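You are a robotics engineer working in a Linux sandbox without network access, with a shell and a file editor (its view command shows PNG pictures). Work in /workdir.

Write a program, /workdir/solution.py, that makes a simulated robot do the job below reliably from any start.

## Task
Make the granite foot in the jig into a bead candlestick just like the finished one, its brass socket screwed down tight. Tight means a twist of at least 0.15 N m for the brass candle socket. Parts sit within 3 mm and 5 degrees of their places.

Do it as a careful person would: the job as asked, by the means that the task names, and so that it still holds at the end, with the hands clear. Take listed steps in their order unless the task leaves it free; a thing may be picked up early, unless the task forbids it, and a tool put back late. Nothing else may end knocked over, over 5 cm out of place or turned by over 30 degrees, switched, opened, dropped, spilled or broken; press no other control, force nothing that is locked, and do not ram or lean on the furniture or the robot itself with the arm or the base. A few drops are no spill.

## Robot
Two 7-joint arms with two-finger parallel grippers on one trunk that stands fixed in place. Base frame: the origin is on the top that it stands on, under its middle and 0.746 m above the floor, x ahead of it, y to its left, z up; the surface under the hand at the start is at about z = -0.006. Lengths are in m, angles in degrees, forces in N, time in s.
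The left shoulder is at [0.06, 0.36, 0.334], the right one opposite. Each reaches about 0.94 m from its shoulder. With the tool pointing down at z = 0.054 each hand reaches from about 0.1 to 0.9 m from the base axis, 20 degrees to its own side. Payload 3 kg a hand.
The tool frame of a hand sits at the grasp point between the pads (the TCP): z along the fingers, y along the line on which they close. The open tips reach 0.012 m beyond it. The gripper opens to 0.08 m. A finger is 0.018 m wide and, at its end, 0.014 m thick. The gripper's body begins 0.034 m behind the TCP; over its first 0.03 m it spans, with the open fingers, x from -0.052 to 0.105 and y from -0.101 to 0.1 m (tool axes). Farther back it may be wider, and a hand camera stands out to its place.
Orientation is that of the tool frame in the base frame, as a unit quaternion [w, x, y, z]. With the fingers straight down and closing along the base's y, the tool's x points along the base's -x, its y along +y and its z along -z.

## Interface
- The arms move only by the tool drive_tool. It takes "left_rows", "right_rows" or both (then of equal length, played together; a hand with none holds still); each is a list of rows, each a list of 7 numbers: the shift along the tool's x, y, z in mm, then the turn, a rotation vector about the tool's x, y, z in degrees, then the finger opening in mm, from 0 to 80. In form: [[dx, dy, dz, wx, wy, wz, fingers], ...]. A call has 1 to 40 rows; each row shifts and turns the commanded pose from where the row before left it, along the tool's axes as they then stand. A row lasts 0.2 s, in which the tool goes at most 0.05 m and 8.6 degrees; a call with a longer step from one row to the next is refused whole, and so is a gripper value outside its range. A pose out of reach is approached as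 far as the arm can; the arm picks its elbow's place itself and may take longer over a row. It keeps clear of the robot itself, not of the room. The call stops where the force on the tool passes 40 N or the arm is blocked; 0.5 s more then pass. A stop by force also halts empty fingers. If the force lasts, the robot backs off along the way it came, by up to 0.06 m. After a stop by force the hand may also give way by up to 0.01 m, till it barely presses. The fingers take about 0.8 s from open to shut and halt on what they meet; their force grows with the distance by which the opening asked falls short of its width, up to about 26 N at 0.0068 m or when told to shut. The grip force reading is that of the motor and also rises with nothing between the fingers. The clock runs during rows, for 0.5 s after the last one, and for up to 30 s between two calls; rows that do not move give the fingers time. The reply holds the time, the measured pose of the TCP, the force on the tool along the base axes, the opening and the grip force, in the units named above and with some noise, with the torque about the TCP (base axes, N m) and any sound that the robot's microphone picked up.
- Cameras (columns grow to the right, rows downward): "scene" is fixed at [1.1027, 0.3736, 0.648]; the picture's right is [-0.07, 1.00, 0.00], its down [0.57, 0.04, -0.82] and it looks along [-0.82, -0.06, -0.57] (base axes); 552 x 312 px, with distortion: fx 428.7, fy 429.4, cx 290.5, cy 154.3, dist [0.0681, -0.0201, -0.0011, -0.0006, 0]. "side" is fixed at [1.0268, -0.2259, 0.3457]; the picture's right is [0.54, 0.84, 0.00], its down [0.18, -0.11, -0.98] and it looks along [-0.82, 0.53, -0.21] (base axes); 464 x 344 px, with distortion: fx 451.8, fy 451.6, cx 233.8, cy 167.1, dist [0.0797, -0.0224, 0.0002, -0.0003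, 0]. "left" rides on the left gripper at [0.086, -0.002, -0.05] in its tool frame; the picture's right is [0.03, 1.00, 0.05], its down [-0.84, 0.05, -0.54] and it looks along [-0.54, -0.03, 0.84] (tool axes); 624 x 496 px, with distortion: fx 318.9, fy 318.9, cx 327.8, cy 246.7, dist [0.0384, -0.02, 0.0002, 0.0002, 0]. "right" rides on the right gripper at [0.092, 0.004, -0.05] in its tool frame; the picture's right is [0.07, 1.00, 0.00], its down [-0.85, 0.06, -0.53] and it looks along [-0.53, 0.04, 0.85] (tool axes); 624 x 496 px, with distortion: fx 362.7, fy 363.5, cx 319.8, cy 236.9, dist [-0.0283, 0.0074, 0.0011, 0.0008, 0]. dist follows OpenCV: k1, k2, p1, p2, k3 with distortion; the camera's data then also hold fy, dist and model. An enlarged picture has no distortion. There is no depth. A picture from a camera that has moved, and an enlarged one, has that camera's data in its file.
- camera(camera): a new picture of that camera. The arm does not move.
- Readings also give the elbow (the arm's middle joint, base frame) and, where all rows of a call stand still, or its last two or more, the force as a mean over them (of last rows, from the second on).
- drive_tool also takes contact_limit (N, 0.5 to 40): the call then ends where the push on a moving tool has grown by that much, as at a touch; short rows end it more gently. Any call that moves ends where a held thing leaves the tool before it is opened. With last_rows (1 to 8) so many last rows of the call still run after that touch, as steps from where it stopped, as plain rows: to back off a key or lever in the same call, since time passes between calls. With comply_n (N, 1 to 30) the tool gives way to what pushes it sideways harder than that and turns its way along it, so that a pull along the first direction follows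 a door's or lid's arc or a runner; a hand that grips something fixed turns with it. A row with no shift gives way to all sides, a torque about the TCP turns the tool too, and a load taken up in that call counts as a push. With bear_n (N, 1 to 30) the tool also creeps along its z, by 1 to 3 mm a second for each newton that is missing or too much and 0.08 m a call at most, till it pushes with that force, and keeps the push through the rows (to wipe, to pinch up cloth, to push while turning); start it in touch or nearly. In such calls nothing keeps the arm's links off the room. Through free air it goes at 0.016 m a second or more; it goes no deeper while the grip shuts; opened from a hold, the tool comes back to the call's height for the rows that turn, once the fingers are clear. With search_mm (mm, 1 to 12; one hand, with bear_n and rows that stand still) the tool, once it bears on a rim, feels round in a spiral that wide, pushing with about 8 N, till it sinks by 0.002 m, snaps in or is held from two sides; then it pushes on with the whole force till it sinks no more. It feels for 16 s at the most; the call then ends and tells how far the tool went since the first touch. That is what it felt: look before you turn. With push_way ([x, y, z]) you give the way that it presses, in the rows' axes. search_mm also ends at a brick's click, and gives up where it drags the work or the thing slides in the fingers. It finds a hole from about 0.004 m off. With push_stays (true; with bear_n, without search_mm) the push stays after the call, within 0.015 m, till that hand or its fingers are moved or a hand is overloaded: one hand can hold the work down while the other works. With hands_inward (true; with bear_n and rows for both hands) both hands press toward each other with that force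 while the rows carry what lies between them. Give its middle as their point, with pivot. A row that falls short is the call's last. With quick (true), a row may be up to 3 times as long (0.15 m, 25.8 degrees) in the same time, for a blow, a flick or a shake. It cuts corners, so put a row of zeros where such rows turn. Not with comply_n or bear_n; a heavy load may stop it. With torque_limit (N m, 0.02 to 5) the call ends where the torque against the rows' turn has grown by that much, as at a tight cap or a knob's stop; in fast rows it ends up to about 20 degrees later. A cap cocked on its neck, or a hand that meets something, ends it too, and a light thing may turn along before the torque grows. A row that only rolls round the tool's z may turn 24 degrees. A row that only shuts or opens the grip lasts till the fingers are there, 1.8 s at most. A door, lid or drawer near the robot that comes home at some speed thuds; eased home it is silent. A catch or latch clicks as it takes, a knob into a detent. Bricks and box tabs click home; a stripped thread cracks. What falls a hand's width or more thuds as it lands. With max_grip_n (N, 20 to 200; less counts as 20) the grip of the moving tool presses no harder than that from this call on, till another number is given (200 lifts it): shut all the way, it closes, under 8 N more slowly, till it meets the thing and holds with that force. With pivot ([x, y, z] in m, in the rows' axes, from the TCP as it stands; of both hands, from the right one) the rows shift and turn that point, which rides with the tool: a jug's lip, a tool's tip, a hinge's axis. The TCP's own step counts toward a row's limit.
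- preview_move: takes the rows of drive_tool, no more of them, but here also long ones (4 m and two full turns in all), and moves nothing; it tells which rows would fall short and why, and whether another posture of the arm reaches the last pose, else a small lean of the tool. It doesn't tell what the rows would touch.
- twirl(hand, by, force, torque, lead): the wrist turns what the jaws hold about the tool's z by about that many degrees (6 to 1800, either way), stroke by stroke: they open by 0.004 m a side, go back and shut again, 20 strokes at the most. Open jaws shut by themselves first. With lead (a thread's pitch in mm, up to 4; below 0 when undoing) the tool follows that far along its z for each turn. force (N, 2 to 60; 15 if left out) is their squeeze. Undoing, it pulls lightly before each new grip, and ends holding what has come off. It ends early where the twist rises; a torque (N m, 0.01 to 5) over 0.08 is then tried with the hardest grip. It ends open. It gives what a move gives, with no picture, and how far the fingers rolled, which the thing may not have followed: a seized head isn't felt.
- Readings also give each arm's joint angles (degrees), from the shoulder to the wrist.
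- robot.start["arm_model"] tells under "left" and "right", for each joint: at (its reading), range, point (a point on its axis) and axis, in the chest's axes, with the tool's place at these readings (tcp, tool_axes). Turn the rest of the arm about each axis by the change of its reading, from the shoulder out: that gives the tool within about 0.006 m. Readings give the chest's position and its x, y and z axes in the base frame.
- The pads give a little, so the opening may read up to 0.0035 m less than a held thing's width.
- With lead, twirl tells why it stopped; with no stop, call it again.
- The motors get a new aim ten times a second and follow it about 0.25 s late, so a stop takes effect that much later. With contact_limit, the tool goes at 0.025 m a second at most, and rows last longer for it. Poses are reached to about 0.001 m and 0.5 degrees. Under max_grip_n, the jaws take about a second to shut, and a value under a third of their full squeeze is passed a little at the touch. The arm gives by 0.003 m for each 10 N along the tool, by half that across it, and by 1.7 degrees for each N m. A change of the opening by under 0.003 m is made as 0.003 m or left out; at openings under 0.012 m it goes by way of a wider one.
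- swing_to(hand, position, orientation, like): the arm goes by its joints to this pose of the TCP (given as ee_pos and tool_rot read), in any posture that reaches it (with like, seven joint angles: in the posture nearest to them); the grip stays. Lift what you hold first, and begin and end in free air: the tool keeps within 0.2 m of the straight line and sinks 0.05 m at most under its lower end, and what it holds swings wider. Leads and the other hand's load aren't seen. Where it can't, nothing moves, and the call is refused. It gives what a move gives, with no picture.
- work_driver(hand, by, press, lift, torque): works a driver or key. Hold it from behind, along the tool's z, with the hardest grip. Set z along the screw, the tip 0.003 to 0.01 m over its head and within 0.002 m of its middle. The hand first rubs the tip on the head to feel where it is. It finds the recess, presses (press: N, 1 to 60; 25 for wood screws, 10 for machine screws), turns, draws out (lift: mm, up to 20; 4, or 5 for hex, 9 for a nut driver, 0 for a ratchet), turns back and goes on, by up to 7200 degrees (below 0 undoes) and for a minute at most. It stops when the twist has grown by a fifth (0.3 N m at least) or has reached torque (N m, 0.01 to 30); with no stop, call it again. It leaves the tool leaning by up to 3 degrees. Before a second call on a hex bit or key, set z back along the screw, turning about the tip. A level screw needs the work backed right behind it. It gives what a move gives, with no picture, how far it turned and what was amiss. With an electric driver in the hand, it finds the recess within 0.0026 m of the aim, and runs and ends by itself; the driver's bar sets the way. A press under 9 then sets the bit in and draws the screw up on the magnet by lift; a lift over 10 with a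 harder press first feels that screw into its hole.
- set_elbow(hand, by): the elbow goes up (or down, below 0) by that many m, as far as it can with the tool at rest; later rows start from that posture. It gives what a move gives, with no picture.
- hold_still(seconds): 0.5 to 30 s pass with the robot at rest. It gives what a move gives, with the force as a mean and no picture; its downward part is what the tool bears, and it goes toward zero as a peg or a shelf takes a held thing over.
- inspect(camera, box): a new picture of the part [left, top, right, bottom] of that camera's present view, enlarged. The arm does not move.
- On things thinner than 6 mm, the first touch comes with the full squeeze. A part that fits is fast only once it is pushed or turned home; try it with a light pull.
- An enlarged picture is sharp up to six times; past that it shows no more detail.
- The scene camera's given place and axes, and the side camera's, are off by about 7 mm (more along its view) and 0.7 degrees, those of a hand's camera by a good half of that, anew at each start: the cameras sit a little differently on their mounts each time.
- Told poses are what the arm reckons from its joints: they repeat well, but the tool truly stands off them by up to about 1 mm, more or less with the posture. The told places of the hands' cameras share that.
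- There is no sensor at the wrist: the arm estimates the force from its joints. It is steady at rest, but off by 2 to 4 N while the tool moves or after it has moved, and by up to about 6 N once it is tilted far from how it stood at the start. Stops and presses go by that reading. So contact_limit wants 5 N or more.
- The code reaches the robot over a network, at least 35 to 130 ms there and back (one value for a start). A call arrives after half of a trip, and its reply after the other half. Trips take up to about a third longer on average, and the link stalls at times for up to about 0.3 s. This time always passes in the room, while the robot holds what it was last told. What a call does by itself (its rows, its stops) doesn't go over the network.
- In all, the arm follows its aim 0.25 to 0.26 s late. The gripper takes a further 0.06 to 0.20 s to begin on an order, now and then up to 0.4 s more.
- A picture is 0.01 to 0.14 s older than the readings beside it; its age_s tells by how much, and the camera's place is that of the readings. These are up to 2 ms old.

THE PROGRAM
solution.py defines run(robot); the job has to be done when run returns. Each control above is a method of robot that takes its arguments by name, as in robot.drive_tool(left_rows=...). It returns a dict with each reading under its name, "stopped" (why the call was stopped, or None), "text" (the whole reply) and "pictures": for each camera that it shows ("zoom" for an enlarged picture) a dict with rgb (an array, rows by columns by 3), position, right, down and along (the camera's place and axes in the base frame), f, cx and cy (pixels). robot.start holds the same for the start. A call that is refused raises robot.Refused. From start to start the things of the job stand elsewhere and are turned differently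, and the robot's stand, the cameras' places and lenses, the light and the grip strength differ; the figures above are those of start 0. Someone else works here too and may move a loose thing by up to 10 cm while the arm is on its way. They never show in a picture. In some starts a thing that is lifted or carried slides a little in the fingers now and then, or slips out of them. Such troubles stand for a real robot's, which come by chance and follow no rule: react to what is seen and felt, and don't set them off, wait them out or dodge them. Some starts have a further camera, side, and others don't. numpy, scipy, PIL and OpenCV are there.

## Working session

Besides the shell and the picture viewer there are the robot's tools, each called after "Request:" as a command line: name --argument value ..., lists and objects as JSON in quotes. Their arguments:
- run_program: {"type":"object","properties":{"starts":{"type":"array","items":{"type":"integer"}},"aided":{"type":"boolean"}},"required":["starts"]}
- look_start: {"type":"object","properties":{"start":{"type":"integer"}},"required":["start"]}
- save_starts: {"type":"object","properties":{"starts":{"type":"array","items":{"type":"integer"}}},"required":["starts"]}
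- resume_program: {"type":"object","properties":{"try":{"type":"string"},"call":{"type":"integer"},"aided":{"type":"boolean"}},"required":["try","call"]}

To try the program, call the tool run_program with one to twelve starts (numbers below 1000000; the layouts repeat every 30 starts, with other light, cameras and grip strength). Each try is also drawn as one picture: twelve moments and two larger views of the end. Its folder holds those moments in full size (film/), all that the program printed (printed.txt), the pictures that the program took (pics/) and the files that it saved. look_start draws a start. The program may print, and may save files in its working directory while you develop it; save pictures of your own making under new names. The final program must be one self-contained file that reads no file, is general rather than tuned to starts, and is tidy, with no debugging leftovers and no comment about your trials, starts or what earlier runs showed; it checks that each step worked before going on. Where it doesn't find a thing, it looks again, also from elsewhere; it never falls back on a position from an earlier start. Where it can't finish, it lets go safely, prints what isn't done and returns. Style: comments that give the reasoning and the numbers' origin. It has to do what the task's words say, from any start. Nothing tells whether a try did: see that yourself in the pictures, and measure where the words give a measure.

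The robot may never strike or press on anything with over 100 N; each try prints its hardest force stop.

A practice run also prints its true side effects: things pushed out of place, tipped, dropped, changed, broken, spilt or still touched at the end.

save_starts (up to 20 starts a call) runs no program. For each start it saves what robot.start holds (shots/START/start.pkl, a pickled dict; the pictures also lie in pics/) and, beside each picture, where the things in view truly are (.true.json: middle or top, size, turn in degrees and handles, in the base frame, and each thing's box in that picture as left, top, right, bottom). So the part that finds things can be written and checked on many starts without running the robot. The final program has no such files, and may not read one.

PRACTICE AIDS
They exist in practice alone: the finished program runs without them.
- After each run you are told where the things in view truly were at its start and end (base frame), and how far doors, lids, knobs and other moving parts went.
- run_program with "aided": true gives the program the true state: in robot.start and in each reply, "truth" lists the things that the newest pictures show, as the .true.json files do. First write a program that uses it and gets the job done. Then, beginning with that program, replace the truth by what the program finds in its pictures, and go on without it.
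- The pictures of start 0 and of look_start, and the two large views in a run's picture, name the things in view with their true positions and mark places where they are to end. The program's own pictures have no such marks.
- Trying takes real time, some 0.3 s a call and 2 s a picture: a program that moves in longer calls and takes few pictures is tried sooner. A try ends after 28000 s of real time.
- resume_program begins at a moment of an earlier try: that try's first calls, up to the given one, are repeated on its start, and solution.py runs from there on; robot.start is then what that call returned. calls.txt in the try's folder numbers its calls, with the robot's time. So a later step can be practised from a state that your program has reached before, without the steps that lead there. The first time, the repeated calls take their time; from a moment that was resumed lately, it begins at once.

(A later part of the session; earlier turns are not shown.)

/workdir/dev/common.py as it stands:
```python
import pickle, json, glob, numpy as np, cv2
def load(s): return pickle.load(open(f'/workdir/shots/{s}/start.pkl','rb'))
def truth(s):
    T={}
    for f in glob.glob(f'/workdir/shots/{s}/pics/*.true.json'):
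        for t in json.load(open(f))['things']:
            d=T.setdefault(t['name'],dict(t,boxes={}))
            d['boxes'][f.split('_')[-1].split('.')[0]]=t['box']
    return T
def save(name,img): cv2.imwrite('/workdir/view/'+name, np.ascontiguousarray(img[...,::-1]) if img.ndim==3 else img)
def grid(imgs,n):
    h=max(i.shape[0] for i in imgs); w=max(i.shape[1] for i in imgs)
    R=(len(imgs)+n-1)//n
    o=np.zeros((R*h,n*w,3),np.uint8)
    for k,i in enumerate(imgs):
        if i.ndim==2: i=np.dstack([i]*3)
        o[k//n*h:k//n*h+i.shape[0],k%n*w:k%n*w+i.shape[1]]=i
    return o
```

View /workdir/view/scenes_a.png

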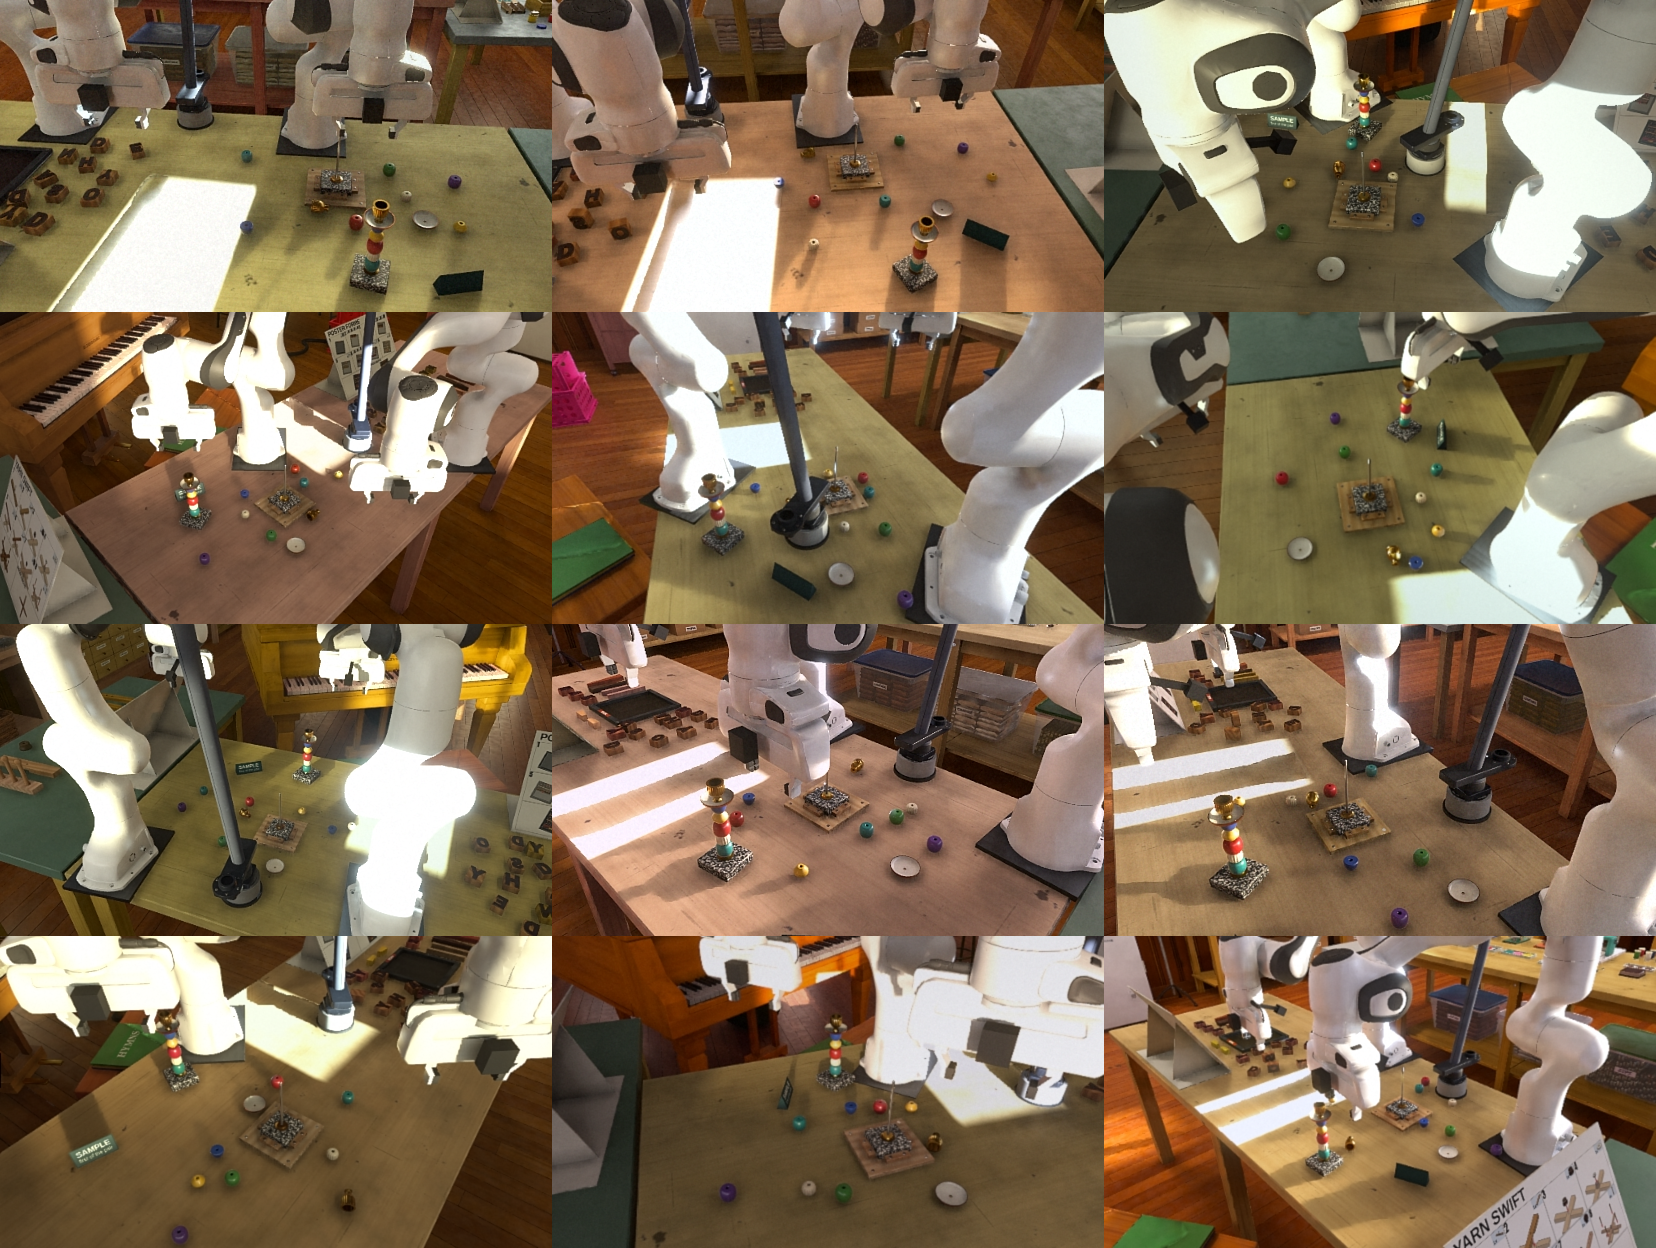

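```bash
cd /workdir/dev && sed -i "s/t\['box'\]/t.get('box')/" common.py && python3 -c "
from common import *
for s in range(30):
    S=load(s);T=truth(s)
    print('==',s,S['left_ee_pos'],S['left_tool_rot'],S['right_ee_pos'],S['right_tool_rot'],{k:(v['rgb'].shape[:2],v['f']) for k,v in S['pictures'].items()})
    print('   ','; '.join(n.split()[0]+' %.2f,%.2f'%tuple(t['centre'][:2])+(' T%d'%t['tilt'] if t['tilt'] else '') for n,t in sorted(T.items()) if 'block' not in n), 'z',T['red clay bead']['foot_top_z'][0])
"
```

```text
== 0 [0.433, 0.4615, 0.2484] [0.0, 0.0, 1.0, 0.0] [0.4845, 0.0212, 0.277] [0.001, -0.002, 1.0, -0.001] {'scene': ((312, 552), 428.7), 'right': ((496, 624), 362.7), 'left': ((496, 624), 318.9), 'side': ((344, 464), 451.8)}
    blue 0.46,0.23; brass 0.38,0.39 T90; cream 0.32,0.58; enamel 0.39,0.61; finished 0.55,0.48; granite 0.29,0.42; green 0.22,0.56; purple 0.25,0.71; red 0.42,0.46; sample 0.56,0.64; teal 0.19,0.19; yellow 0.41,0.68 z -0.006
== 1 [0.3651, 0.5539, 0.264] [0.0, 0.0, 1.0, 0.0] [0.5654, 0.0549, 0.2934] [0.0, 0.0, 1.0, 0.0] {'scene': ((312, 552), 416.1), 'right': ((496, 624), 325.8), 'left': ((496, 624), 379.7), 'side': ((344, 464), 469.6)}
    blue 0.30,0.21; brass 0.20,0.29 T90; cream 0.49,0.28; enamel 0.43,0.59; finished 0.58,0.48; granite 0.27,0.41; green 0.17,0.55; purple 0.23,0.71; red 0.37,0.29; sample 0.52,0.66; teal 0.39,0.46; yellow 0.34,0.75 z -0.006
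== 2 [0.5292, 0.1586, 0.3355] [0.0, 0.0, 1.0, 0.0] [0.515, -0.3275, 0.3325] [0.0, -0.002, 1.0, 0.0] {'scene': ((312, 552), 420.2), 'right': ((496, 624), 390.5), 'left': ((496, 624), 355.6), 'side': ((344, 464), 483.8)}
    blue 0.15,0.15; brass 0.21,-0.10 T90; cream 0.11,0.00; enamel 0.38,0.13; green 0.41,-0.01; purple 0.42,-0.12; red 0.12,-0.06; sample 0.22,-0.37; swift 0.51,-0.59; teal 0.12,-0.17; yellow 0.33,-0.14 z 0.0
== 3 [0.5766, -0.0305, 0.2708] [-0.001, -0.001, 1.0, -0.001] [0.3894, -0.5469, 0.2711] [0.0, 0.001, 1.0, 0.0] {'scene': ((312, 552), 420.2), 'right': ((496, 624), 313.6), 'left': ((496, 624), 334.4), 'side': ((344, 464), 377.1)}
    blue 0.29,-0.39; brass 0.38,-0.18 T90; cream 0.38,-0.39; enamel 0.49,-0.24; finished 0.39,-0.54; granite 0.33,-0.27; green 0.46,-0.31; purple 0.55,-0.48; red 0.16,-0.23; sample 0.28,-0.57; swift 0.59,-0.88; teal 0.23,-0.20; yellow 0.19,-0.09 z -0.004
== 4 [0.5029, 0.2838, 0.2946] [0.0, 0.0, 1.0, 0.0] [0.514, -0.0761, 0.3164] [0.0, 0.0, 1.0, 0.0] {'scene': ((312, 552), 320.8), 'right': ((496, 624), 386.7), 'left': ((496, 624), 347.3), 'side': ((344, 464), 390.3)}
    blue 0.07,0.20; brass 0.06,0.07 T90; cream 0.05,-0.08; enamel -0.08,-0.12; red 0.24,-0.05; teal 0.19,-0.09; yellow 0.22,0.05 z -0.008
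== 5 [0.6468, -0.0039, 0.2739] [0.0, -0.002, 1.0, 0.0] [0.354, -0.3914, 0.3272] [0.0, -0.001, 1.0, 0.0] {'scene': ((312, 552), 428.7), 'right': ((496, 624), 377.0), 'left': ((496, 624), 333.9), 'side': ((344, 464), 409.1)}
    blue 0.22,-0.19; brass 0.27,-0.17 T90; cream 0.32,-0.34; enamel 0.43,-0.06; finished 0.49,-0.49; granite 0.40,-0.25; green 0.55,-0.32; purple 0.66,-0.39; red 0.60,-0.16; sample 0.40,-0.54; teal 0.34,-0.43; yellow 0.23,-0.29 z -0.007
== 6 [0.5295, 0.3486, 0.3011] [0.001, 0.0, 1.0, 0.0] [0.6063, -0.1836, 0.3111] [0.0, 0.0, 1.0, 0.0] {'scene': ((312, 552), 416.1), 'right': ((496, 624), 380.7), 'left': ((496, 624), 357.1), 'side': ((344, 464), 465.0)}
    blue 0.27,-0.20; brass 0.28,0.08 T90; cream 0.31,-0.25; enamel 0.09,-0.07; finished 0.54,-0.07; purple 0.26,0.29; red 0.34,0.08; sample 0.53,0.14; swift 0.56,0.53; teal 0.36,0.25; yellow 0.34,-0.09 z -0.009
== 7 [0.5499, 0.1041, 0.2624] [0.0, 0.0, 1.0, 0.0] [0.5682, -0.3411, 0.3012] [0.0, 0.0, 1.0, 0.0] {'scene': ((312, 552), 424.4), 'right': ((496, 624), 335.2), 'left': ((496, 624), 335.5), 'side': ((344, 464), 455.8)}
    blue 0.41,-0.18; brass 0.12,-0.11 T90; cream 0.16,0.10; enamel 0.32,0.20; finished 0.56,-0.05; granite 0.28,-0.05; green 0.21,0.10; purple 0.23,0.21; red 0.47,-0.13; sample 0.57,0.21; teal 0.29,0.09; yellow 0.47,0.08 z -0.009
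== 8 [0.6059, -0.0908, 0.2857] [0.0, 0.001, 1.0, 0.0] [0.4005, -0.4409, 0.2502] [0.0, 0.0, 1.0, 0.0] {'scene': ((312, 552), 433.0), 'right': ((496, 624), 370.4), 'left': ((496, 624), 311.4), 'side': ((344, 464), 465.0)}
    blue 0.32,0.04; brass 0.30,-0.19 T90; cream 0.34,-0.22; enamel 0.18,0.20; finished 0.52,-0.04; granite 0.27,-0.08; red 0.25,-0.21; sample 0.57,0.15; teal 0.12,-0.24; yellow 0.45,-0.28 z -0.008
== 9 [0.5681, 0.069, 0.3041] [0.001, 0.0, 1.0, 0.0] [0.467, -0.4191, 0.3368] [0.0, 0.0, 1.0, 0.0] {'scene': ((312, 552), 402.3), 'right': ((496, 624), 358.1), 'left': ((496, 624), 314.8), 'side': ((344, 464), 448.3)}
    blue 0.45,-0.32; brass 0.58,-0.07 T90; cream 0.47,-0.08; enamel 0.32,-0.24; finished 0.21,-0.42; granite 0.41,-0.18; green 0.52,-0.28; purple 0.63,-0.37; red 0.25,-0.18; sample 0.43,-0.57; teal 0.32,-0.02; yellow 0.52,-0.35 z -0.007
== 10 [0.5525, -0.0911, 0.3362] [0.0, 0.0, 1.0, 0.0] [0.389, -0.5478, 0.2914] [0.0, 0.0, 1.0, 0.0] {'scene': ((312, 552), 412.0), 'right': ((496, 624), 327.7), 'left': ((496, 624), 361.5), 'side': ((344, 464), 479.0)}
    blue 0.28,-0.38; brass 0.31,-0.17 T90; cream 0.54,-0.35; enamel 0.43,-0.11; finished 0.18,-0.47; granite 0.36,-0.26; green 0.53,-0.28; purple 0.62,-0.47; red 0.25,-0.32; sample 0.31,-0.55; teal 0.39,-0.46; yellow 0.21,-0.26 z -0.002
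== 11 [0.5919, 0.2493, 0.3041] [-0.001, -0.001, 1.0, -0.001] [0.5746, -0.2392, 0.2611] [0.0, 0.0, 1.0, 0.0] {'scene': ((312, 552), 424.4), 'right': ((496, 624), 350.8), 'left': ((496, 624), 309.1), 'side': ((344, 464), 403.1)}
    blue 0.21,0.10; brass 0.45,0.04 T90; cream 0.06,0.06; enamel 0.25,0.23; finished 0.54,0.06; red 0.04,-0.09; sample 0.40,0.25; teal 0.09,-0.07; yellow 0.36,-0.20 z -0.007
== 12 [0.4432, 0.5175, 0.2917] [0.0, 0.0, 1.0, 0.0] [0.6169, -0.0555, 0.2716] [0.0, 0.0, 1.0, 0.0] {'scene': ((312, 552), 424.4), 'right': ((496, 624), 399.1), 'left': ((496, 624), 338.3), 'side': ((344, 464), 420.8)}
    blue 0.25,0.01; brass 0.35,0.14 T90; cream 0.20,0.34; enamel 0.48,0.29; finished 0.47,0.04; green 0.27,0.34; purple 0.44,0.40; red 0.31,0.24; sample 0.53,0.23; swift 0.82,0.45; teal 0.34,0.04; yellow 0.33,0.38 z -0.006
== 13 [0.5344, 0.2812, 0.2603] [0.0, 0.0, 1.0, 0.0] [0.6603, -0.1966, 0.3084] [0.0, 0.0, 1.0, 0.0] {'scene': ((312, 552), 382.8), 'right': ((496, 624), 392.9), 'left': ((496, 624), 364.0), 'side': ((344, 464), 480.9)}
    blue 0.08,0.16; brass 0.24,-0.14 T90; cream 0.13,-0.12; enamel 0.19,-0.28; green 0.34,-0.09; purple 0.37,-0.25; red 0.39,0.09; teal 0.20,0.09; yellow 0.08,0.07 z -0.002
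== 14 [0.5267, -0.0308, 0.3372] [0.001, 0.0, 1.0, 0.0] [0.4179, -0.4985, 0.3008] [0.0, -0.001, 1.0, 0.0] {'scene': ((312, 552), 420.2), 'right': ((496, 624), 332.6), 'left': ((496, 624), 386.6), 'side': ((344, 464), 460.4)}
    blue 0.63,-0.18; brass 0.57,-0.34 T90; cream 0.24,-0.16; enamel 0.63,-0.44; finished 0.25,-0.45; granite 0.40,-0.20; green 0.53,-0.26; purple 0.67,-0.36; red 0.32,-0.11; sample 0.40,-0.56; teal 0.48,-0.31; yellow 0.24,-0.24 z -0.008
== 15 [0.3081, 0.4257, 0.322] [0.002, 0.001, 1.0, 0.001] [0.5874, 0.0416, 0.3026] [0.0, 0.0, 1.0, 0.0] {'scene': ((312, 552), 428.7), 'right': ((496, 624), 376.3), 'left': ((496, 624), 376.4), 'side': ((344, 464), 469.6)}
    blue 0.25,0.55; brass 0.31,0.33 T90; cream 0.09,0.51; enamel 0.28,0.66; finished 0.47,0.52; granite 0.22,0.46; green 0.18,0.62; red 0.35,0.42; sample 0.50,0.65; teal 0.36,0.49; yellow 0.42,0.38 z -0.005
== 16 [0.4514, 0.4972, 0.3546] [0.0, 0.0, 1.0, 0.0] [0.5625, 0.0292, 0.3458] [0.001, 0.001, 1.0, 0.001] {'scene': ((312, 552), 424.4), 'right': ((496, 624), 317.3), 'left': ((496, 624), 375.7), 'side': ((344, 464), 465.0)}
    blue 0.16,0.04; brass 0.37,0.31 T90; cream 0.28,-0.08; enamel 0.47,0.16; finished 0.46,-0.06; green 0.28,0.32; purple 0.47,0.28; red 0.39,0.18; sample 0.59,0.15; teal 0.41,0.23; yellow 0.19,0.28 z -0.003
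== 17 [0.069, 0.7798, 0.2759] [0.0, 0.001, 1.0, 0.0] [0.5832, 0.1158, 0.3257] [0.0, 0.0, 1.0, 0.0] {'scene': ((312, 552), 398.3), 'right': ((496, 624), 321.9), 'left': ((496, 624), 373.4), 'side': ((344, 464), 469.6)}
    blue 0.20,0.55; brass 0.35,0.63 T90; cream 0.18,0.47; enamel 0.43,0.41; green 0.23,0.66; purple 0.28,0.80; red 0.48,0.67; teal 0.21,0.30; yellow 0.18,0.40 z -0.002
== 18 [0.568, 0.3103, 0.2746] [0.0, 0.0, 1.0, 0.0] [0.6734, -0.0773, 0.2678] [-0.001, 0.0, 1.0, 0.0] {'scene': ((312, 552), 416.1), 'right': ((496, 624), 366.0), 'left': ((496, 624), 374.6), 'side': ((344, 464), 474.3)}
    blue 0.11,-0.13; brass 0.12,-0.05 T90; cream 0.36,0.18; enamel -0.09,-0.15; red 0.28,0.11; teal 0.17,0.21; yellow 0.29,-0.02 z -0.003
== 19 [0.6052, -0.1119, 0.2563] [0.0, 0.0, 1.0, 0.0] [0.3609, -0.4209, 0.2619] [0.001, 0.0, 1.0, 0.0] {'scene': ((312, 552), 424.4), 'right': ((496, 624), 363.5), 'left': ((496, 624), 354.3), 'side': ((344, 464), 465.0)}
    blue 0.52,-0.12; brass 0.29,-0.40 T90; cream 0.26,-0.46; enamel 0.42,-0.43; finished 0.14,-0.52; granite 0.35,-0.30; green 0.49,-0.37; purple 0.62,-0.53; red 0.35,-0.52; sample 0.31,-0.64; teal 0.13,-0.20; yellow 0.51,-0.31 z -0.003
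== 20 [0.5298, 0.1807, 0.2788] [0.0, -0.001, 1.0, 0.0] [0.6303, -0.3013, 0.2795] [0.0, -0.001, 1.0, 0.0] {'scene': ((312, 552), 412.0), 'right': ((496, 624), 376.4), 'left': ((496, 624), 331.2), 'side': ((344, 464), 354.6)}
    blue 0.28,0.21; brass 0.48,-0.15 T90; cream 0.33,-0.12; enamel 0.43,-0.03; finished 0.56,-0.02; granite 0.28,-0.01; green 0.27,0.14; purple 0.30,0.29; red 0.20,-0.16; sample 0.55,0.15; teal 0.37,0.12; yellow 0.40,0.06 z -0.008
== 21 [0.5577, 0.2003, 0.3329] [0.0, 0.0, 1.0, 0.0] [0.564, -0.276, 0.248] [0.001, -0.001, 1.0, 0.0] {'scene': ((312, 552), 416.1), 'right': ((496, 624), 355.3), 'left': ((496, 624), 326.6), 'side': ((344, 464), 460.4)}
    blue 0.40,0.22; brass 0.47,0.00 T90; cream 0.25,0.20; enamel 0.36,-0.01; finished 0.54,-0.06; red 0.34,-0.13; sample 0.51,0.18; teal 0.04,-0.13; yellow 0.10,-0.09 z -0.009
== 22 [0.5288, -0.0171, 0.2589] [0.0, -0.001, 1.0, 0.0] [0.368, -0.435, 0.2715] [0.0, 0.0, 1.0, 0.0] {'scene': ((312, 552), 424.4), 'right': ((496, 624), 371.0), 'left': ((496, 624), 373.7), 'side': ((344, 464), 342.8)}
    blue 0.34,-0.10; brass 0.26,-0.22 T90; cream 0.62,-0.45; enamel 0.38,-0.40; finished 0.23,-0.47; granite 0.36,-0.25; green 0.47,-0.35; purple 0.53,-0.44; red 0.47,-0.43; sample 0.36,-0.55; teal 0.23,-0.31; yellow 0.61,-0.33 z -0.007
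== 23 [0.4612, 0.44, 0.3498] [0.0, 0.0, 1.0, 0.0] [0.5695, 0.0081, 0.2999] [0.0, -0.001, 1.0, 0.0] {'scene': ((312, 552), 300.3), 'right': ((496, 624), 323.3), 'left': ((496, 624), 373.9), 'side': ((344, 464), 468.5)}
    blue 0.11,0.09; brass 0.26,0.14 T90; cream 0.10,-0.15; enamel 0.25,-0.13; red 0.40,0.10; teal 0.21,0.18; yellow 0.27,0.21 z -0.003
== 24 [0.5347, 0.0443, 0.3159] [0.0, -0.001, 1.0, 0.0] [0.4951, -0.4086, 0.251] [-0.001, 0.0, 1.0, 0.0] {'scene': ((312, 552), 424.4), 'right': ((496, 624), 326.7), 'left': ((496, 624), 312.0), 'side': ((344, 464), 465.0)}
    blue 0.21,0.14; brass 0.34,-0.16 T90; cream 0.36,0.12; enamel 0.42,0.01; finished 0.46,-0.09; granite 0.22,-0.05; red 0.25,-0.20; sample 0.45,0.22; teal 0.34,-0.07; yellow 0.25,0.07 z -0.007
== 25 [0.4987, 0.2545, 0.2516] [0.0, 0.0, 1.0, 0.0] [0.5497, -0.2412, 0.288] [0.0, 0.0, 1.0, 0.0] {'scene': ((312, 552), 387.2), 'right': ((496, 624), 312.2), 'left': ((496, 624), 398.1), 'side': ((344, 464), 452.8)}
    blue 0.29,0.11; brass 0.16,-0.24 T90; cream 0.07,-0.20; enamel 0.27,-0.20; red 0.27,0.18; teal 0.34,-0.01; yellow 0.05,-0.06 z -0.004
== 26 [0.5479, 0.0866, 0.2464] [0.0, 0.001, 1.0, 0.0] [0.5843, -0.3741, 0.2892] [0.0, 0.0, 1.0, 0.0] {'scene': ((312, 552), 299.9), 'right': ((496, 624), 376.5), 'left': ((496, 624), 328.7), 'side': ((344, 464), 460.4)}
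    blue 0.34,0.12; brass 0.16,-0.12 T90; cream 0.34,-0.12; enamel 0.09,0.11; finished 0.43,-0.01; granite 0.28,-0.01; green 0.25,0.14; red 0.36,-0.20; sample 0.54,0.22; teal 0.13,-0.03; yellow 0.30,0.16 z -0.01
== 27 [0.5242, 0.0131, 0.2791] [0.0, 0.0, 1.0, 0.0] [0.3909, -0.3694, 0.3493] [0.0, 0.0, 1.0, 0.0] {'scene': ((312, 552), 424.4), 'right': ((496, 624), 330.7), 'left': ((496, 624), 393.0), 'side': ((344, 464), 479.0)}
    blue 0.56,-0.19; brass 0.26,-0.10 T90; cream 0.11,-0.23; enamel 0.47,-0.37; finished 0.25,-0.43; granite 0.36,-0.18; green 0.48,-0.28; purple 0.63,-0.30; red 0.24,-0.25; sample 0.45,-0.52; teal 0.45,-0.07; yellow 0.19,-0.27 z 0.0
== 28 [0.5574, 0.0525, 0.3305] [0.0, 0.0, 1.0, 0.0] [0.4363, -0.5087, 0.3361] [0.0, 0.001, 1.0, 0.0] {'scene': ((312, 552), 416.1), 'right': ((496, 624), 372.4), 'left': ((496, 624), 356.7), 'side': ((344, 464), 469.6)}
    blue 0.28,-0.32; brass 0.57,-0.06 T90; cream 0.23,-0.22; enamel 0.50,-0.42; finished 0.23,-0.44; granite 0.42,-0.24; green 0.58,-0.33; purple 0.64,-0.40; red 0.45,-0.10; sample 0.46,-0.62; teal 0.66,-0.22; yellow 0.34,-0.17 z -0.01
== 29 [0.5713, 0.3973, 0.3484] [-0.001, 0.0, 1.0, 0.0] [0.6639, -0.1437, 0.3017] [0.0, 0.0, 1.0, 0.0] {'scene': ((312, 552), 416.1), 'right': ((496, 624), 327.7), 'left': ((496, 624), 321.5), 'side': ((344, 464), 469.6)}
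    blue 0.40,0.02; brass 0.14,-0.13 T90; cream 0.12,-0.00; enamel 0.34,-0.16; red 0.15,0.22; teal 0.44,0.06; yellow 0.29,0.19 z -0.007
```

```bash
cd /workdir/dev && python3 -c "
from common import *
save('scenes_b.png',grid([load(s)['pictures']['scene']['rgb'] for s in range(12,21)],3))
save('scenes_c.png',grid([load(s)['pictures']['scene']['rgb'] for s in range(21,30)],3))
import collections
D=collections.defaultdict(list)
for s in range(30):
    T=truth(s)
    for n,t in T.items(): D[n].append((s,t['size'],t['foot_top_z']))
for n,l in D.items():
    if 'block' in n: continue
    a=np.array([x[1] for x in l]); print(n,len(l),a.min(0),a.max(0),a.mean(0).round(4))
for s in range(30):
    T=truth(s); print(s,[ (T[n]['size'][0],T[n]['size'][2]) if n in T else None for n in ['teal clay bead','cream clay bead','red clay bead','yellow clay bead','blue clay bead','enamel drip pan','brass candle socket','granite foot','finished candlestick']])
"; cat ../shots/4/pics/000_scene.true.json
```

```text
teal clay bead 30 [0.028 0.028 0.024] [0.032 0.032 0.028] [0.0297 0.0297 0.0258]
cream clay bead 30 [0.024 0.024 0.019] [0.028 0.028 0.021] [0.0258 0.0258 0.0198]
red clay bead 30 [0.03  0.03  0.027] [0.034 0.034 0.031] [0.0317 0.0317 0.0287]
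yellow clay bead 30 [0.026 0.026 0.02 ] [0.03  0.03  0.024] [0.0278 0.0278 0.0218]
blue clay bead 30 [0.027 0.027 0.02 ] [0.031 0.031 0.024] [0.0286 0.0286 0.0218]
enamel drip pan 30 [0.052 0.052 0.01 ] [0.06  0.06  0.012] [0.0555 0.0555 0.011 ]
brass candle socket 30 [0.027 0.027 0.034] [0.031 0.031 0.04 ] [0.0284 0.0284 0.0367]
finished candlestick 22 [0.067 0.067 0.171] [0.078 0.078 0.2  ] [0.0717 0.0717 0.185 ]
granite foot 17 [0.068 0.068 0.149] [0.074 0.074 0.161] [0.0711 0.0711 0.1547]
sample sign 23 [0.084 0.026 0.035] [0.095 0.03  0.041] [0.089  0.0277 0.0382]
green clay bead 20 [0.03  0.03  0.027] [0.034 0.034 0.031] [0.0318 0.0318 0.0288]
purple clay bead 19 [0.028 0.028 0.024] [0.032 0.032 0.028] [0.0296 0.0296 0.0257]
swift leaflet 4 [0.389 0.178 0.246] [0.453 0.208 0.286] [0.4208 0.1927 0.2658]
0 [(0.03, 0.026), (0.026, 0.02), (0.032, 0.029), (0.028, 0.022), (0.029, 0.022), (0.056, 0.011), (0.029, 0.037), (0.072, 0.157), (0.068, 0.18)]
1 [(0.029, 0.025), (0.025, 0.019), (0.031, 0.028), (0.027, 0.021), (0.028, 0.021), (0.054, 0.011), (0.028, 0.036), (0.069, 0.15), (0.067, 0.174)]
2 [(0.031, 0.027), (0.027, 0.021), (0.034, 0.03), (0.029, 0.023), (0.03, 0.023), (0.059, 0.012), (0.03, 0.039), None, None]
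3 [(0.029, 0.026), (0.026, 0.02), (0.031, 0.029), (0.028, 0.022), (0.028, 0.022), (0.055, 0.011), (0.028, 0.036), (0.071, 0.154), (0.07, 0.175)]
4 [(0.03, 0.026), (0.026, 0.02), (0.032, 0.029), (0.028, 0.022), (0.028, 0.022), (0.055, 0.011), (0.028, 0.037), None, None]
5 [(0.03, 0.026), (0.026, 0.02), (0.032, 0.029), (0.028, 0.022), (0.029, 0.022), (0.055, 0.011), (0.028, 0.037), (0.071, 0.155), (0.069, 0.18)]
6 [(0.028, 0.024), (0.024, 0.019), (0.03, 0.027), (0.026, 0.02), (0.027, 0.02), (0.052, 0.01), (0.027, 0.034), None, (0.074, 0.188)]
7 [(0.031, 0.027), (0.027, 0.021), (0.033, 0.03), (0.029, 0.023), (0.03, 0.023), (0.058, 0.011), (0.029, 0.038), (0.074, 0.161), (0.076, 0.189)]
8 [(0.03, 0.026), (0.026, 0.02), (0.032, 0.029), (0.028, 0.022), (0.029, 0.022), (0.057, 0.011), (0.029, 0.038), (0.073, 0.159), (0.076, 0.187)]
9 [(0.029, 0.025), (0.025, 0.019), (0.03, 0.028), (0.027, 0.021), (0.027, 0.021), (0.053, 0.01), (0.027, 0.035), (0.068, 0.149), (0.068, 0.194)]
10 [(0.031, 0.027), (0.027, 0.021), (0.033, 0.03), (0.029, 0.023), (0.03, 0.023), (0.058, 0.011), (0.029, 0.038), (0.074, 0.161), (0.073, 0.187)]
11 [(0.03, 0.026), (0.026, 0.02), (0.032, 0.029), (0.028, 0.022), (0.029, 0.022), (0.056, 0.011), (0.029, 0.037), None, (0.072, 0.192)]
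12 [(0.03, 0.026), (0.026, 0.02), (0.032, 0.029), (0.028, 0.022), (0.029, 0.022), (0.057, 0.011), (0.029, 0.038), None, (0.069, 0.2)]
13 [(0.028, 0.025), (0.025, 0.019), (0.03, 0.027), (0.027, 0.021), (0.027, 0.021), (0.053, 0.01), (0.027, 0.035), None, None]
14 [(0.029, 0.025), (0.025, 0.019), (0.031, 0.028), (0.027, 0.021), (0.028, 0.021), (0.054, 0.011), (0.027, 0.036), (0.069, 0.15), (0.076, 0.184)]
15 [(0.031, 0.027), (0.027, 0.021), (0.033, 0.03), (0.029, 0.023), (0.03, 0.023), (0.058, 0.011), (0.029, 0.038), (0.074, 0.161), (0.078, 0.187)]
16 [(0.029, 0.025), (0.025, 0.019), (0.031, 0.028), (0.027, 0.021), (0.028, 0.021), (0.054, 0.011), (0.028, 0.036), None, (0.068, 0.18)]
17 [(0.032, 0.028), (0.028, 0.021), (0.034, 0.031), (0.03, 0.024), (0.031, 0.024), (0.06, 0.012), (0.031, 0.04), None, None]
18 [(0.028, 0.024), (0.024, 0.019), (0.03, 0.027), (0.026, 0.02), (0.027, 0.02), (0.052, 0.01), (0.027, 0.034), None, None]
19 [(0.03, 0.026), (0.026, 0.02), (0.032, 0.029), (0.028, 0.022), (0.028, 0.022), (0.055, 0.011), (0.028, 0.036), (0.071, 0.154), (0.069, 0.171)]
20 [(0.029, 0.025), (0.025, 0.02), (0.031, 0.028), (0.027, 0.022), (0.028, 0.022), (0.055, 0.011), (0.028, 0.036), (0.07, 0.153), (0.067, 0.172)]
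21 [(0.028, 0.024), (0.024, 0.019), (0.03, 0.027), (0.026, 0.02), (0.027, 0.02), (0.052, 0.01), (0.027, 0.034), None, (0.077, 0.191)]
22 [(0.029, 0.025), (0.025, 0.019), (0.031, 0.028), (0.027, 0.021), (0.028, 0.021), (0.054, 0.011), (0.028, 0.036), (0.069, 0.151), (0.076, 0.185)]
23 [(0.032, 0.027), (0.027, 0.021), (0.034, 0.03), (0.029, 0.023), (0.03, 0.023), (0.059, 0.012), (0.03, 0.039), None, None]
24 [(0.03, 0.026), (0.026, 0.02), (0.032, 0.029), (0.028, 0.022), (0.029, 0.022), (0.056, 0.011), (0.029, 0.037), (0.073, 0.158), (0.071, 0.177)]
25 [(0.032, 0.028), (0.028, 0.021), (0.034, 0.031), (0.03, 0.023), (0.031, 0.023), (0.06, 0.012), (0.031, 0.04), None, None]
26 [(0.03, 0.026), (0.026, 0.02), (0.032, 0.029), (0.028, 0.022), (0.029, 0.022), (0.055, 0.011), (0.028, 0.037), (0.071, 0.155), (0.07, 0.183)]
27 [(0.029, 0.025), (0.025, 0.019), (0.031, 0.028), (0.027, 0.021), (0.028, 0.021), (0.054, 0.011), (0.027, 0.035), (0.069, 0.15), (0.07, 0.197)]
28 [(0.029, 0.025), (0.025, 0.019), (0.031, 0.028), (0.027, 0.021), (0.028, 0.021), (0.055, 0.011), (0.028, 0.036), (0.07, 0.152), (0.074, 0.198)]
29 [(0.029, 0.025), (0.025, 0.019), (0.031, 0.028), (0.027, 0.021), (0.028, 0.021), (0.054, 0.011), (0.028, 0.036), None, None]
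{"time_s": 0.0, "things": [{"name": "teal clay bead", "centre": [0.193, -0.091, 0.004], "size": [0.03, 0.03, 0.026], "yaw": 70.0, "tilt": 0, "foot_top_z": [-0.008, 0.017], "box": [311, 174, 323, 186]}, {"name": "cream clay bead", "centre": [0.047, -0.078, 0.002], "size": [0.026, 0.026, 0.02], "yaw": 180.0, "tilt": 0, "foot_top_z": [-0.008, 0.011], "box": [287, 209, 297, 221]}, {"name": "red clay bead", "centre": [0.243, -0.054, 0.006], "size": [0.032, 0.032, 0.029], "yaw": 99.0, "tilt": 0, "foot_top_z": [-0.008, 0.02], "box": [305, 160, 316, 172]}, {"name": "yellow clay bead", "centre": [0.222, 0.048, 0.003], "size": [0.028, 0.028, 0.022], "yaw": -118.0, "tilt": 0, "foot_top_z": [-0.008, 0.013], "box": [271, 157, 281, 166]}, {"name": "blue clay bead", "centre": [0.068, 0.199, 0.002], "size": [0.028, 0.028, 0.022], "yaw": -21.0, "tilt": 0, "foot_top_z": [-0.008, 0.013], "box": [197, 171, 208, 182]}, {"name": "enamel drip pan", "centre": [-0.076, -0.122, -0.003], "size": [0.055, 0.055, 0.011], "yaw": 123.0, "tilt": 0, "foot_top_z": [-0.008, 0.003], "box": [276, 250, 303, 274]}, {"name": "brass candle socket", "centre": [0.06, 0.075, 0.006], "size": [0.028, 0.028, 0.037], "yaw": 72.0, "tilt": 90, "foot_top_z": [-0.008, 0.02]}, {"name": "letter e block", "centre": [0.578, 0.346, 0.003], "size": [0.031, 0.044, 0.023], "yaw": 51.0, "tilt": 0, "foot_top_z": [-0.008, 0.014], "box": [243, 90, 254, 99]}, {"name": "letter y block", "centre": [0.525, 0.399, 0.003], "size": [0.039, 0.043, 0.023], "yaw": 44.0, "tilt": 0, "foot_top_z": [-0.008, 0.014]}, {"name": "letter h block", "centre": [0.575, 0.447, 0.003], "size": [0.035, 0.044, 0.022], "yaw": 39.0, "tilt": 0, "foot_top_z": [-0.008, 0.014]}, {"name": "letter d block", "centre": [0.67, 0.361, 0.004], "size": [0.036, 0.045, 0.024],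 "yaw": 33.0, "tilt": 0, "foot_top_z": [-0.008, 0.016], "box": [249, 81, 259, 90]}, {"name": "letter o block", "centre": [0.468, 0.465, 0.003], "size": [0.034, 0.042, 0.022], "yaw": 45.0, "tilt": 0, "foot_top_z": [-0.008, 0.014], "box": [201, 96, 214, 105]}, {"name": "letter s block", "centre": [0.522, 0.501, 0.007], "size": [0.032, 0.043, 0.022], "yaw": -137.0, "tilt": 90, "foot_top_z": [-0.008, 0.023], "box": [201, 87, 214, 97]}, {"name": "letter a block", "centre": [0.645, 0.502, 0.004], "size": [0.039, 0.045, 0.024], "yaw": 40.0, "tilt": 0, "foot_top_z": [-0.008, 0.016]}, {"name": "letter d block", "centre": [0.581, 0.579, 0.004], "size": [0.036, 0.045, 0.024], "yaw": -110.0, "tilt": 0, "foot_top_z": [-0.008, 0.016], "box": [194, 79, 208, 89]}, {"name": "letter d block", "centre": [0.451, 0.59, 0.004], "size": [0.036, 0.045, 0.024], "yaw": 39.0, "tilt": 0, "foot_top_z": [-0.008, 0.016], "box": [173, 91, 186, 101]}]}
```

View /workdir/view/scenes_b.png

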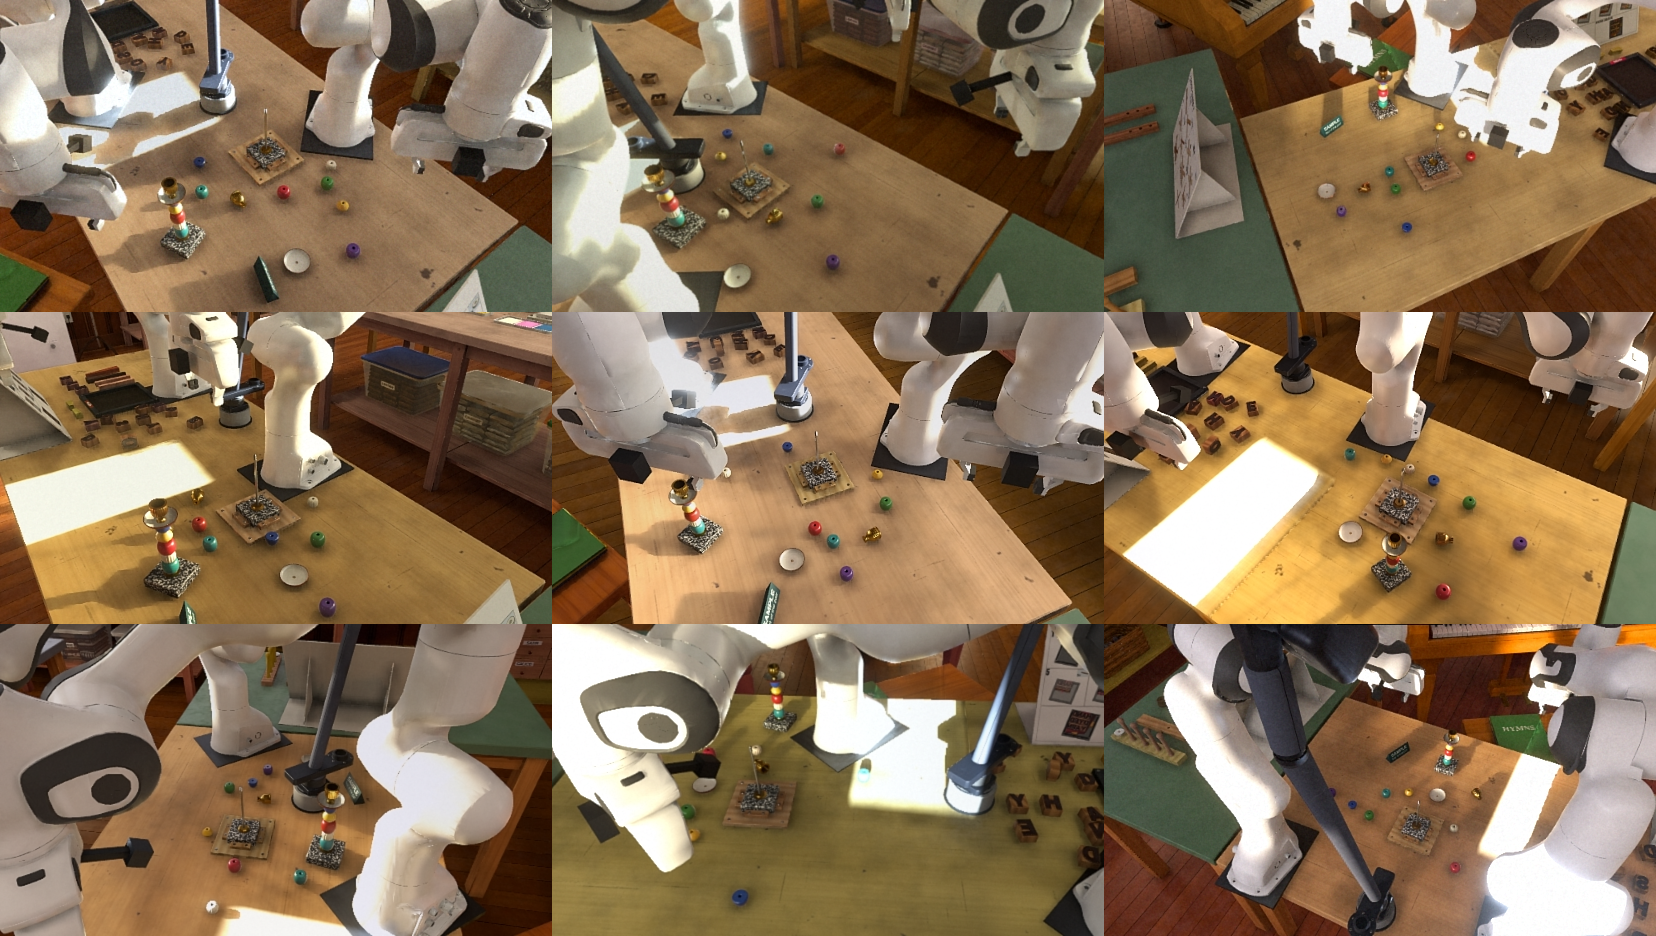

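View /workdir/view/scenes_c.png

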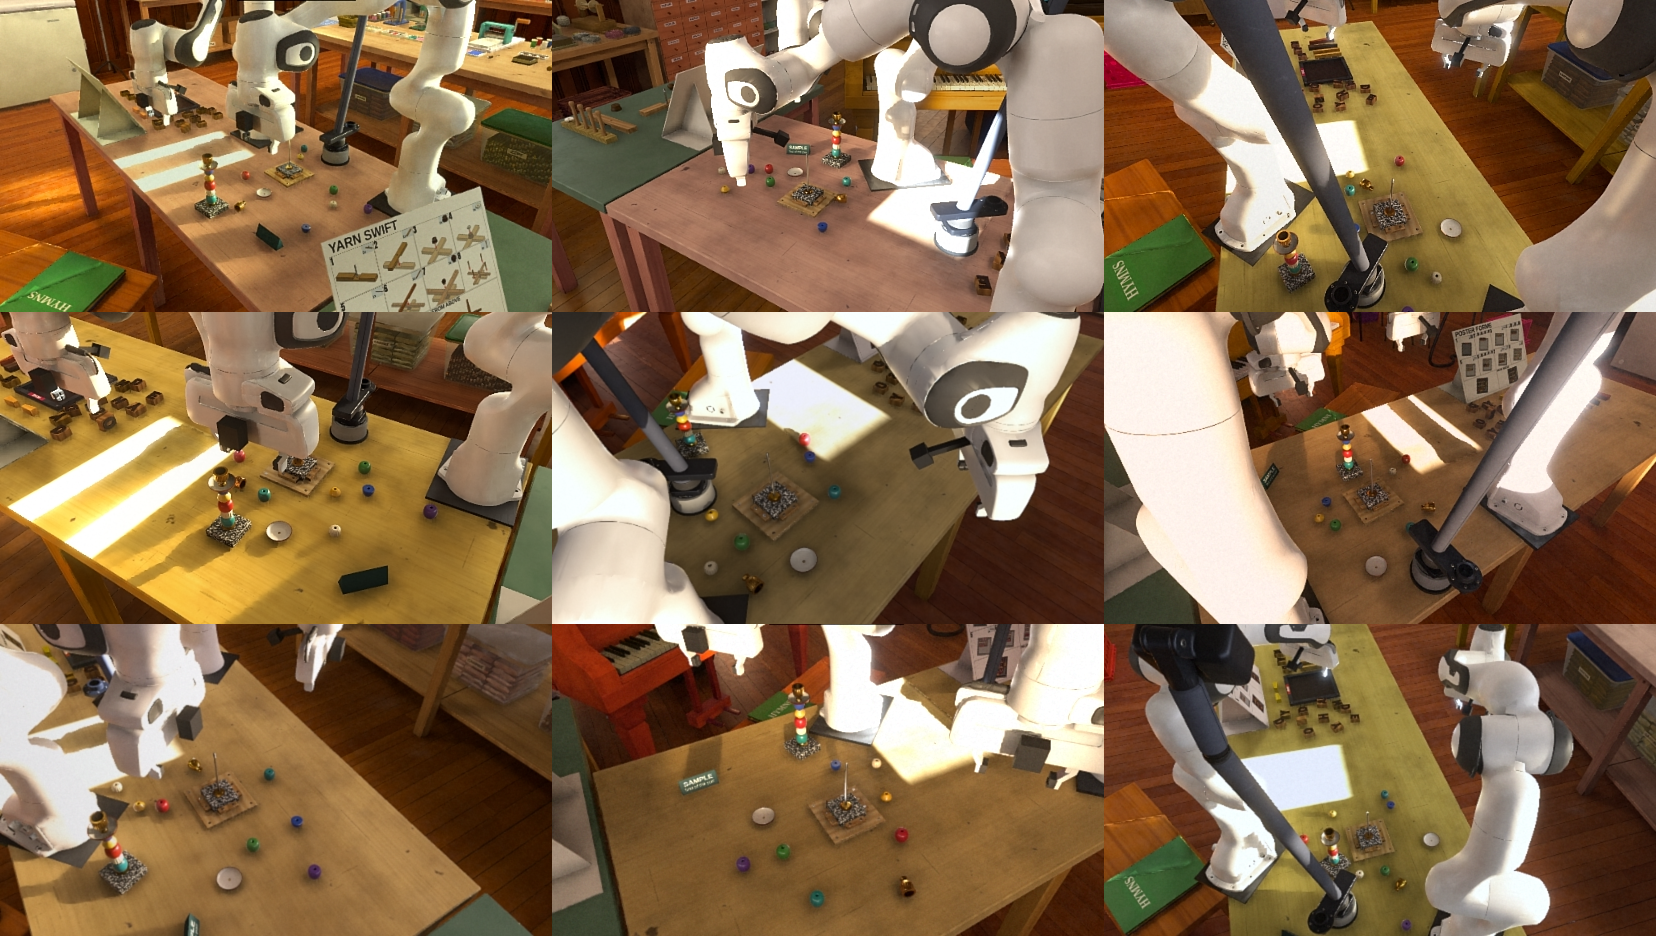

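```bash
cd /workdir && cat > dev/lib0.py <<'E'
import numpy as np, cv2, pickle, time
from scipy.spatial.transform import Rotation as Rot
def quat2R(q): return Rot.from_quat([q[1],q[2],q[3],q[0]]).as_matrix()
def R2quat(R):
    q=Rot.from_matrix(R).as_quat(); return [float(q[3]),float(q[0]),float(q[1]),float(q[2])]
DOWN=np.diag([-1.,1,-1])
def Rz(a): return Rot.from_euler('z',a,degrees=True).as_matrix()
def Ry(a): return Rot.from_euler('y',a,degrees=True).as_matrix()
def Rx(a): return Rot.from_euler('x',a,degrees=True).as_matrix()
def tool(yaw,tilt=0): return Rz(yaw)@DOWN@Ry(tilt)
def proj(pic,P):
    P=np.atleast_2d(P)-pic['position']
    x=P@pic['right']/(P@pic['along']); y=P@pic['down']/(P@pic['along'])
    k1,k2,p1,p2,k3=pic.get('dist',np.zeros(5)) if pic.get('dist') is not None else np.zeros(5)
    r2=x*x+y*y; g=1+k1*r2+k2*r2*r2
    xd=x*g+2*p1*x*y+p2*(r2+2*x*x); yd=y*g+p1*(r2+2*y*y)+2*p2*x*y
    return np.stack([pic['f']*xd+pic['cx'],pic.get('fy',pic['f'])*yd+pic['cy']],-1)
class B:
    def __init__(s,robot): s.r=robot; s.last=robot.start; s.log=[]; s.open={'left':80,'right':80}
    def pose(s,h): return np.array(s.last[h+'_ee_pos']),quat2R(s.last[h+'_tool_rot'])
    def note(s,rep,h=None,tag=''):
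        if 'left_ee_pos' in rep: s.last=rep
        if h: print(tag,'t',rep['t'],rep[h+'_ee_pos'],rep[h+'_tool_rot'],'F',rep[h+'_wrist_force'],'T',rep[h+'_ft_torque'],'w',rep[h+'_width'],rep[h+'_gripper_force'],rep['stopped'],rep.get('sound'),list(rep['pictures']))
        return rep
    def move(s,h,p,R,f=None,step=0.04,extra=0,**kw):
        p0,R0=s.pose(h); p=np.array(p,float)
        if f is not None: s.open[h]=f
        w=Rot.from_matrix(R0.T@R).as_rotvec()
        n=int(max(1,np.ceil(np.linalg.norm(p-p0)/step),np.ceil(np.degrees(np.linalg.norm(w))/8)))
        rows=[];Rc=R0
        for i in range(n):
            rows.append([*map(float,Rc.T@(p-p0)/n*1000),*map(float,np.degrees(w/n)),s.open[h]])
            Rc=Rc@Rot.from_rotvec(w/n).as_matrix()
        rows+=[[0,0,0,0,0,0,s.open[h]]]*extra
        return s.note(s.r.drive_tool(**{h+'_rows':rows},**kw),h,'move->%s'%np.round(p,4))
    def grip(s,h,f,**kw):
        s.open[h]=f
        return s.note(s.r.drive_tool(**{h+'_rows':[[0,0,0,0,0,0,f]]*3},**kw),h,'grip')
    def cam(s,c,tag):
        rep=s.r.camera(camera=c); s.log.append((tag,rep)); return rep['pictures'][c]
    def zoom(s,c,pic,P,half,tag):
        u,v=proj(pic,P)[0]; d=(np.array(P)-pic['position'])@pic['along']; r=half/d*pic['f']
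        H,W=pic['rgb'].shape[:2]
        rep=s.r.inspect(camera=c,box=[int(max(0,u-r)),int(max(0,v-r)),int(min(W,u+r)),int(min(H,v+r))]); s.log.append((tag,rep)); return rep['pictures']['zoom']
    def mount(s,h):
        pic=s.r.start['pictures'][h]; p=np.array(s.r.start[h+'_ee_pos']);R=quat2R(s.r.start[h+'_tool_rot'])
        return R.T@(pic['position']-p), R.T@pic['along']
    def lookat(s,h,P,R,d):
        c,a=s.mount(h)
        return s.move(h,np.array(P)-R@a*d-R@c,R)
    def dump(s): pickle.dump(s.log,open('log.pkl','wb'))
E
cat dev/lib0.py > solution.py; cat >> solution.py <<'E'
def run(robot):
    b=B(robot)
    print([m for m in dir(robot) if not m.startswith('_')])
    T={t['name'].split()[0]:t for t in robot.start['truth']} if isinstance(robot.start['truth'],list) else {t['name'].split()[0]:t for t in robot.start['truth']['things']}
    C={k:np.array(t['centre']) for k,t in T.items()}
    try:
        P=robot.start['pictures']
        b.zoom('side',P['side'],C['finished'],0.1,'side_fin')
        print(b.log[-1][1]['text'], {k:(v if k!='rgb' else v.shape) for k,v in b.log[-1][1]['pictures']['zoom'].items()}, list(b.log[-1][1]))
        b.zoom('side',P['side'],C['granite'],0.1,'side_foot')
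        # right hand looks sideways at things
        r=b.move('right',[0.5,0.05,0.25],tool(90,0)); print(r['text'])
        b.lookat('right',C['finished'],tool(90,-50),0.25)
        p=b.cam('right','fin'); print(b.log[-1][1]['text'])
        b.zoom('right',p,C['finished']+[0,0,0.055],0.045,'fin_top')
        b.zoom('right',p,C['finished']+[0,0,-0.035],0.06,'fin_bot')
        b.zoom('right',p,np.array(b.last['left_ee_pos'])+[-0.02,0,0.05],0.1,'hand')
        b.move('right',[0.45,0.1,0.2],tool(90,-45))
        b.lookat('right',C['granite'],tool(90,-45),0.28)
        p=b.cam('right','foot')
        b.zoom('right',p,C['granite']+[0,0,0.06],0.03,'rod_top')
        b.zoom('right',p,C['granite']+[0,0,-0.06],0.07,'foot')
        b.zoom('right',p,C['brass'],0.03,'socket')
        b.move('right',[0.45,0.0,0.25],tool(90,-45))
        b.lookat('left',C['brass'],tool(0,20),0.3)
        p=b.cam('left','soc')
        b.zoom('left',p,C['brass'],0.03,'socket')
        b.zoom('left',p,C['blue'],0.03,'blue')
        b.zoom('left',p,C['enamel'],0.04,'pan')
        b.zoom('left',p,C['granite']*[1,1,0.3],0.08,'foot')
    finally:
        b.dump()
E
```

```text
(no output)
```

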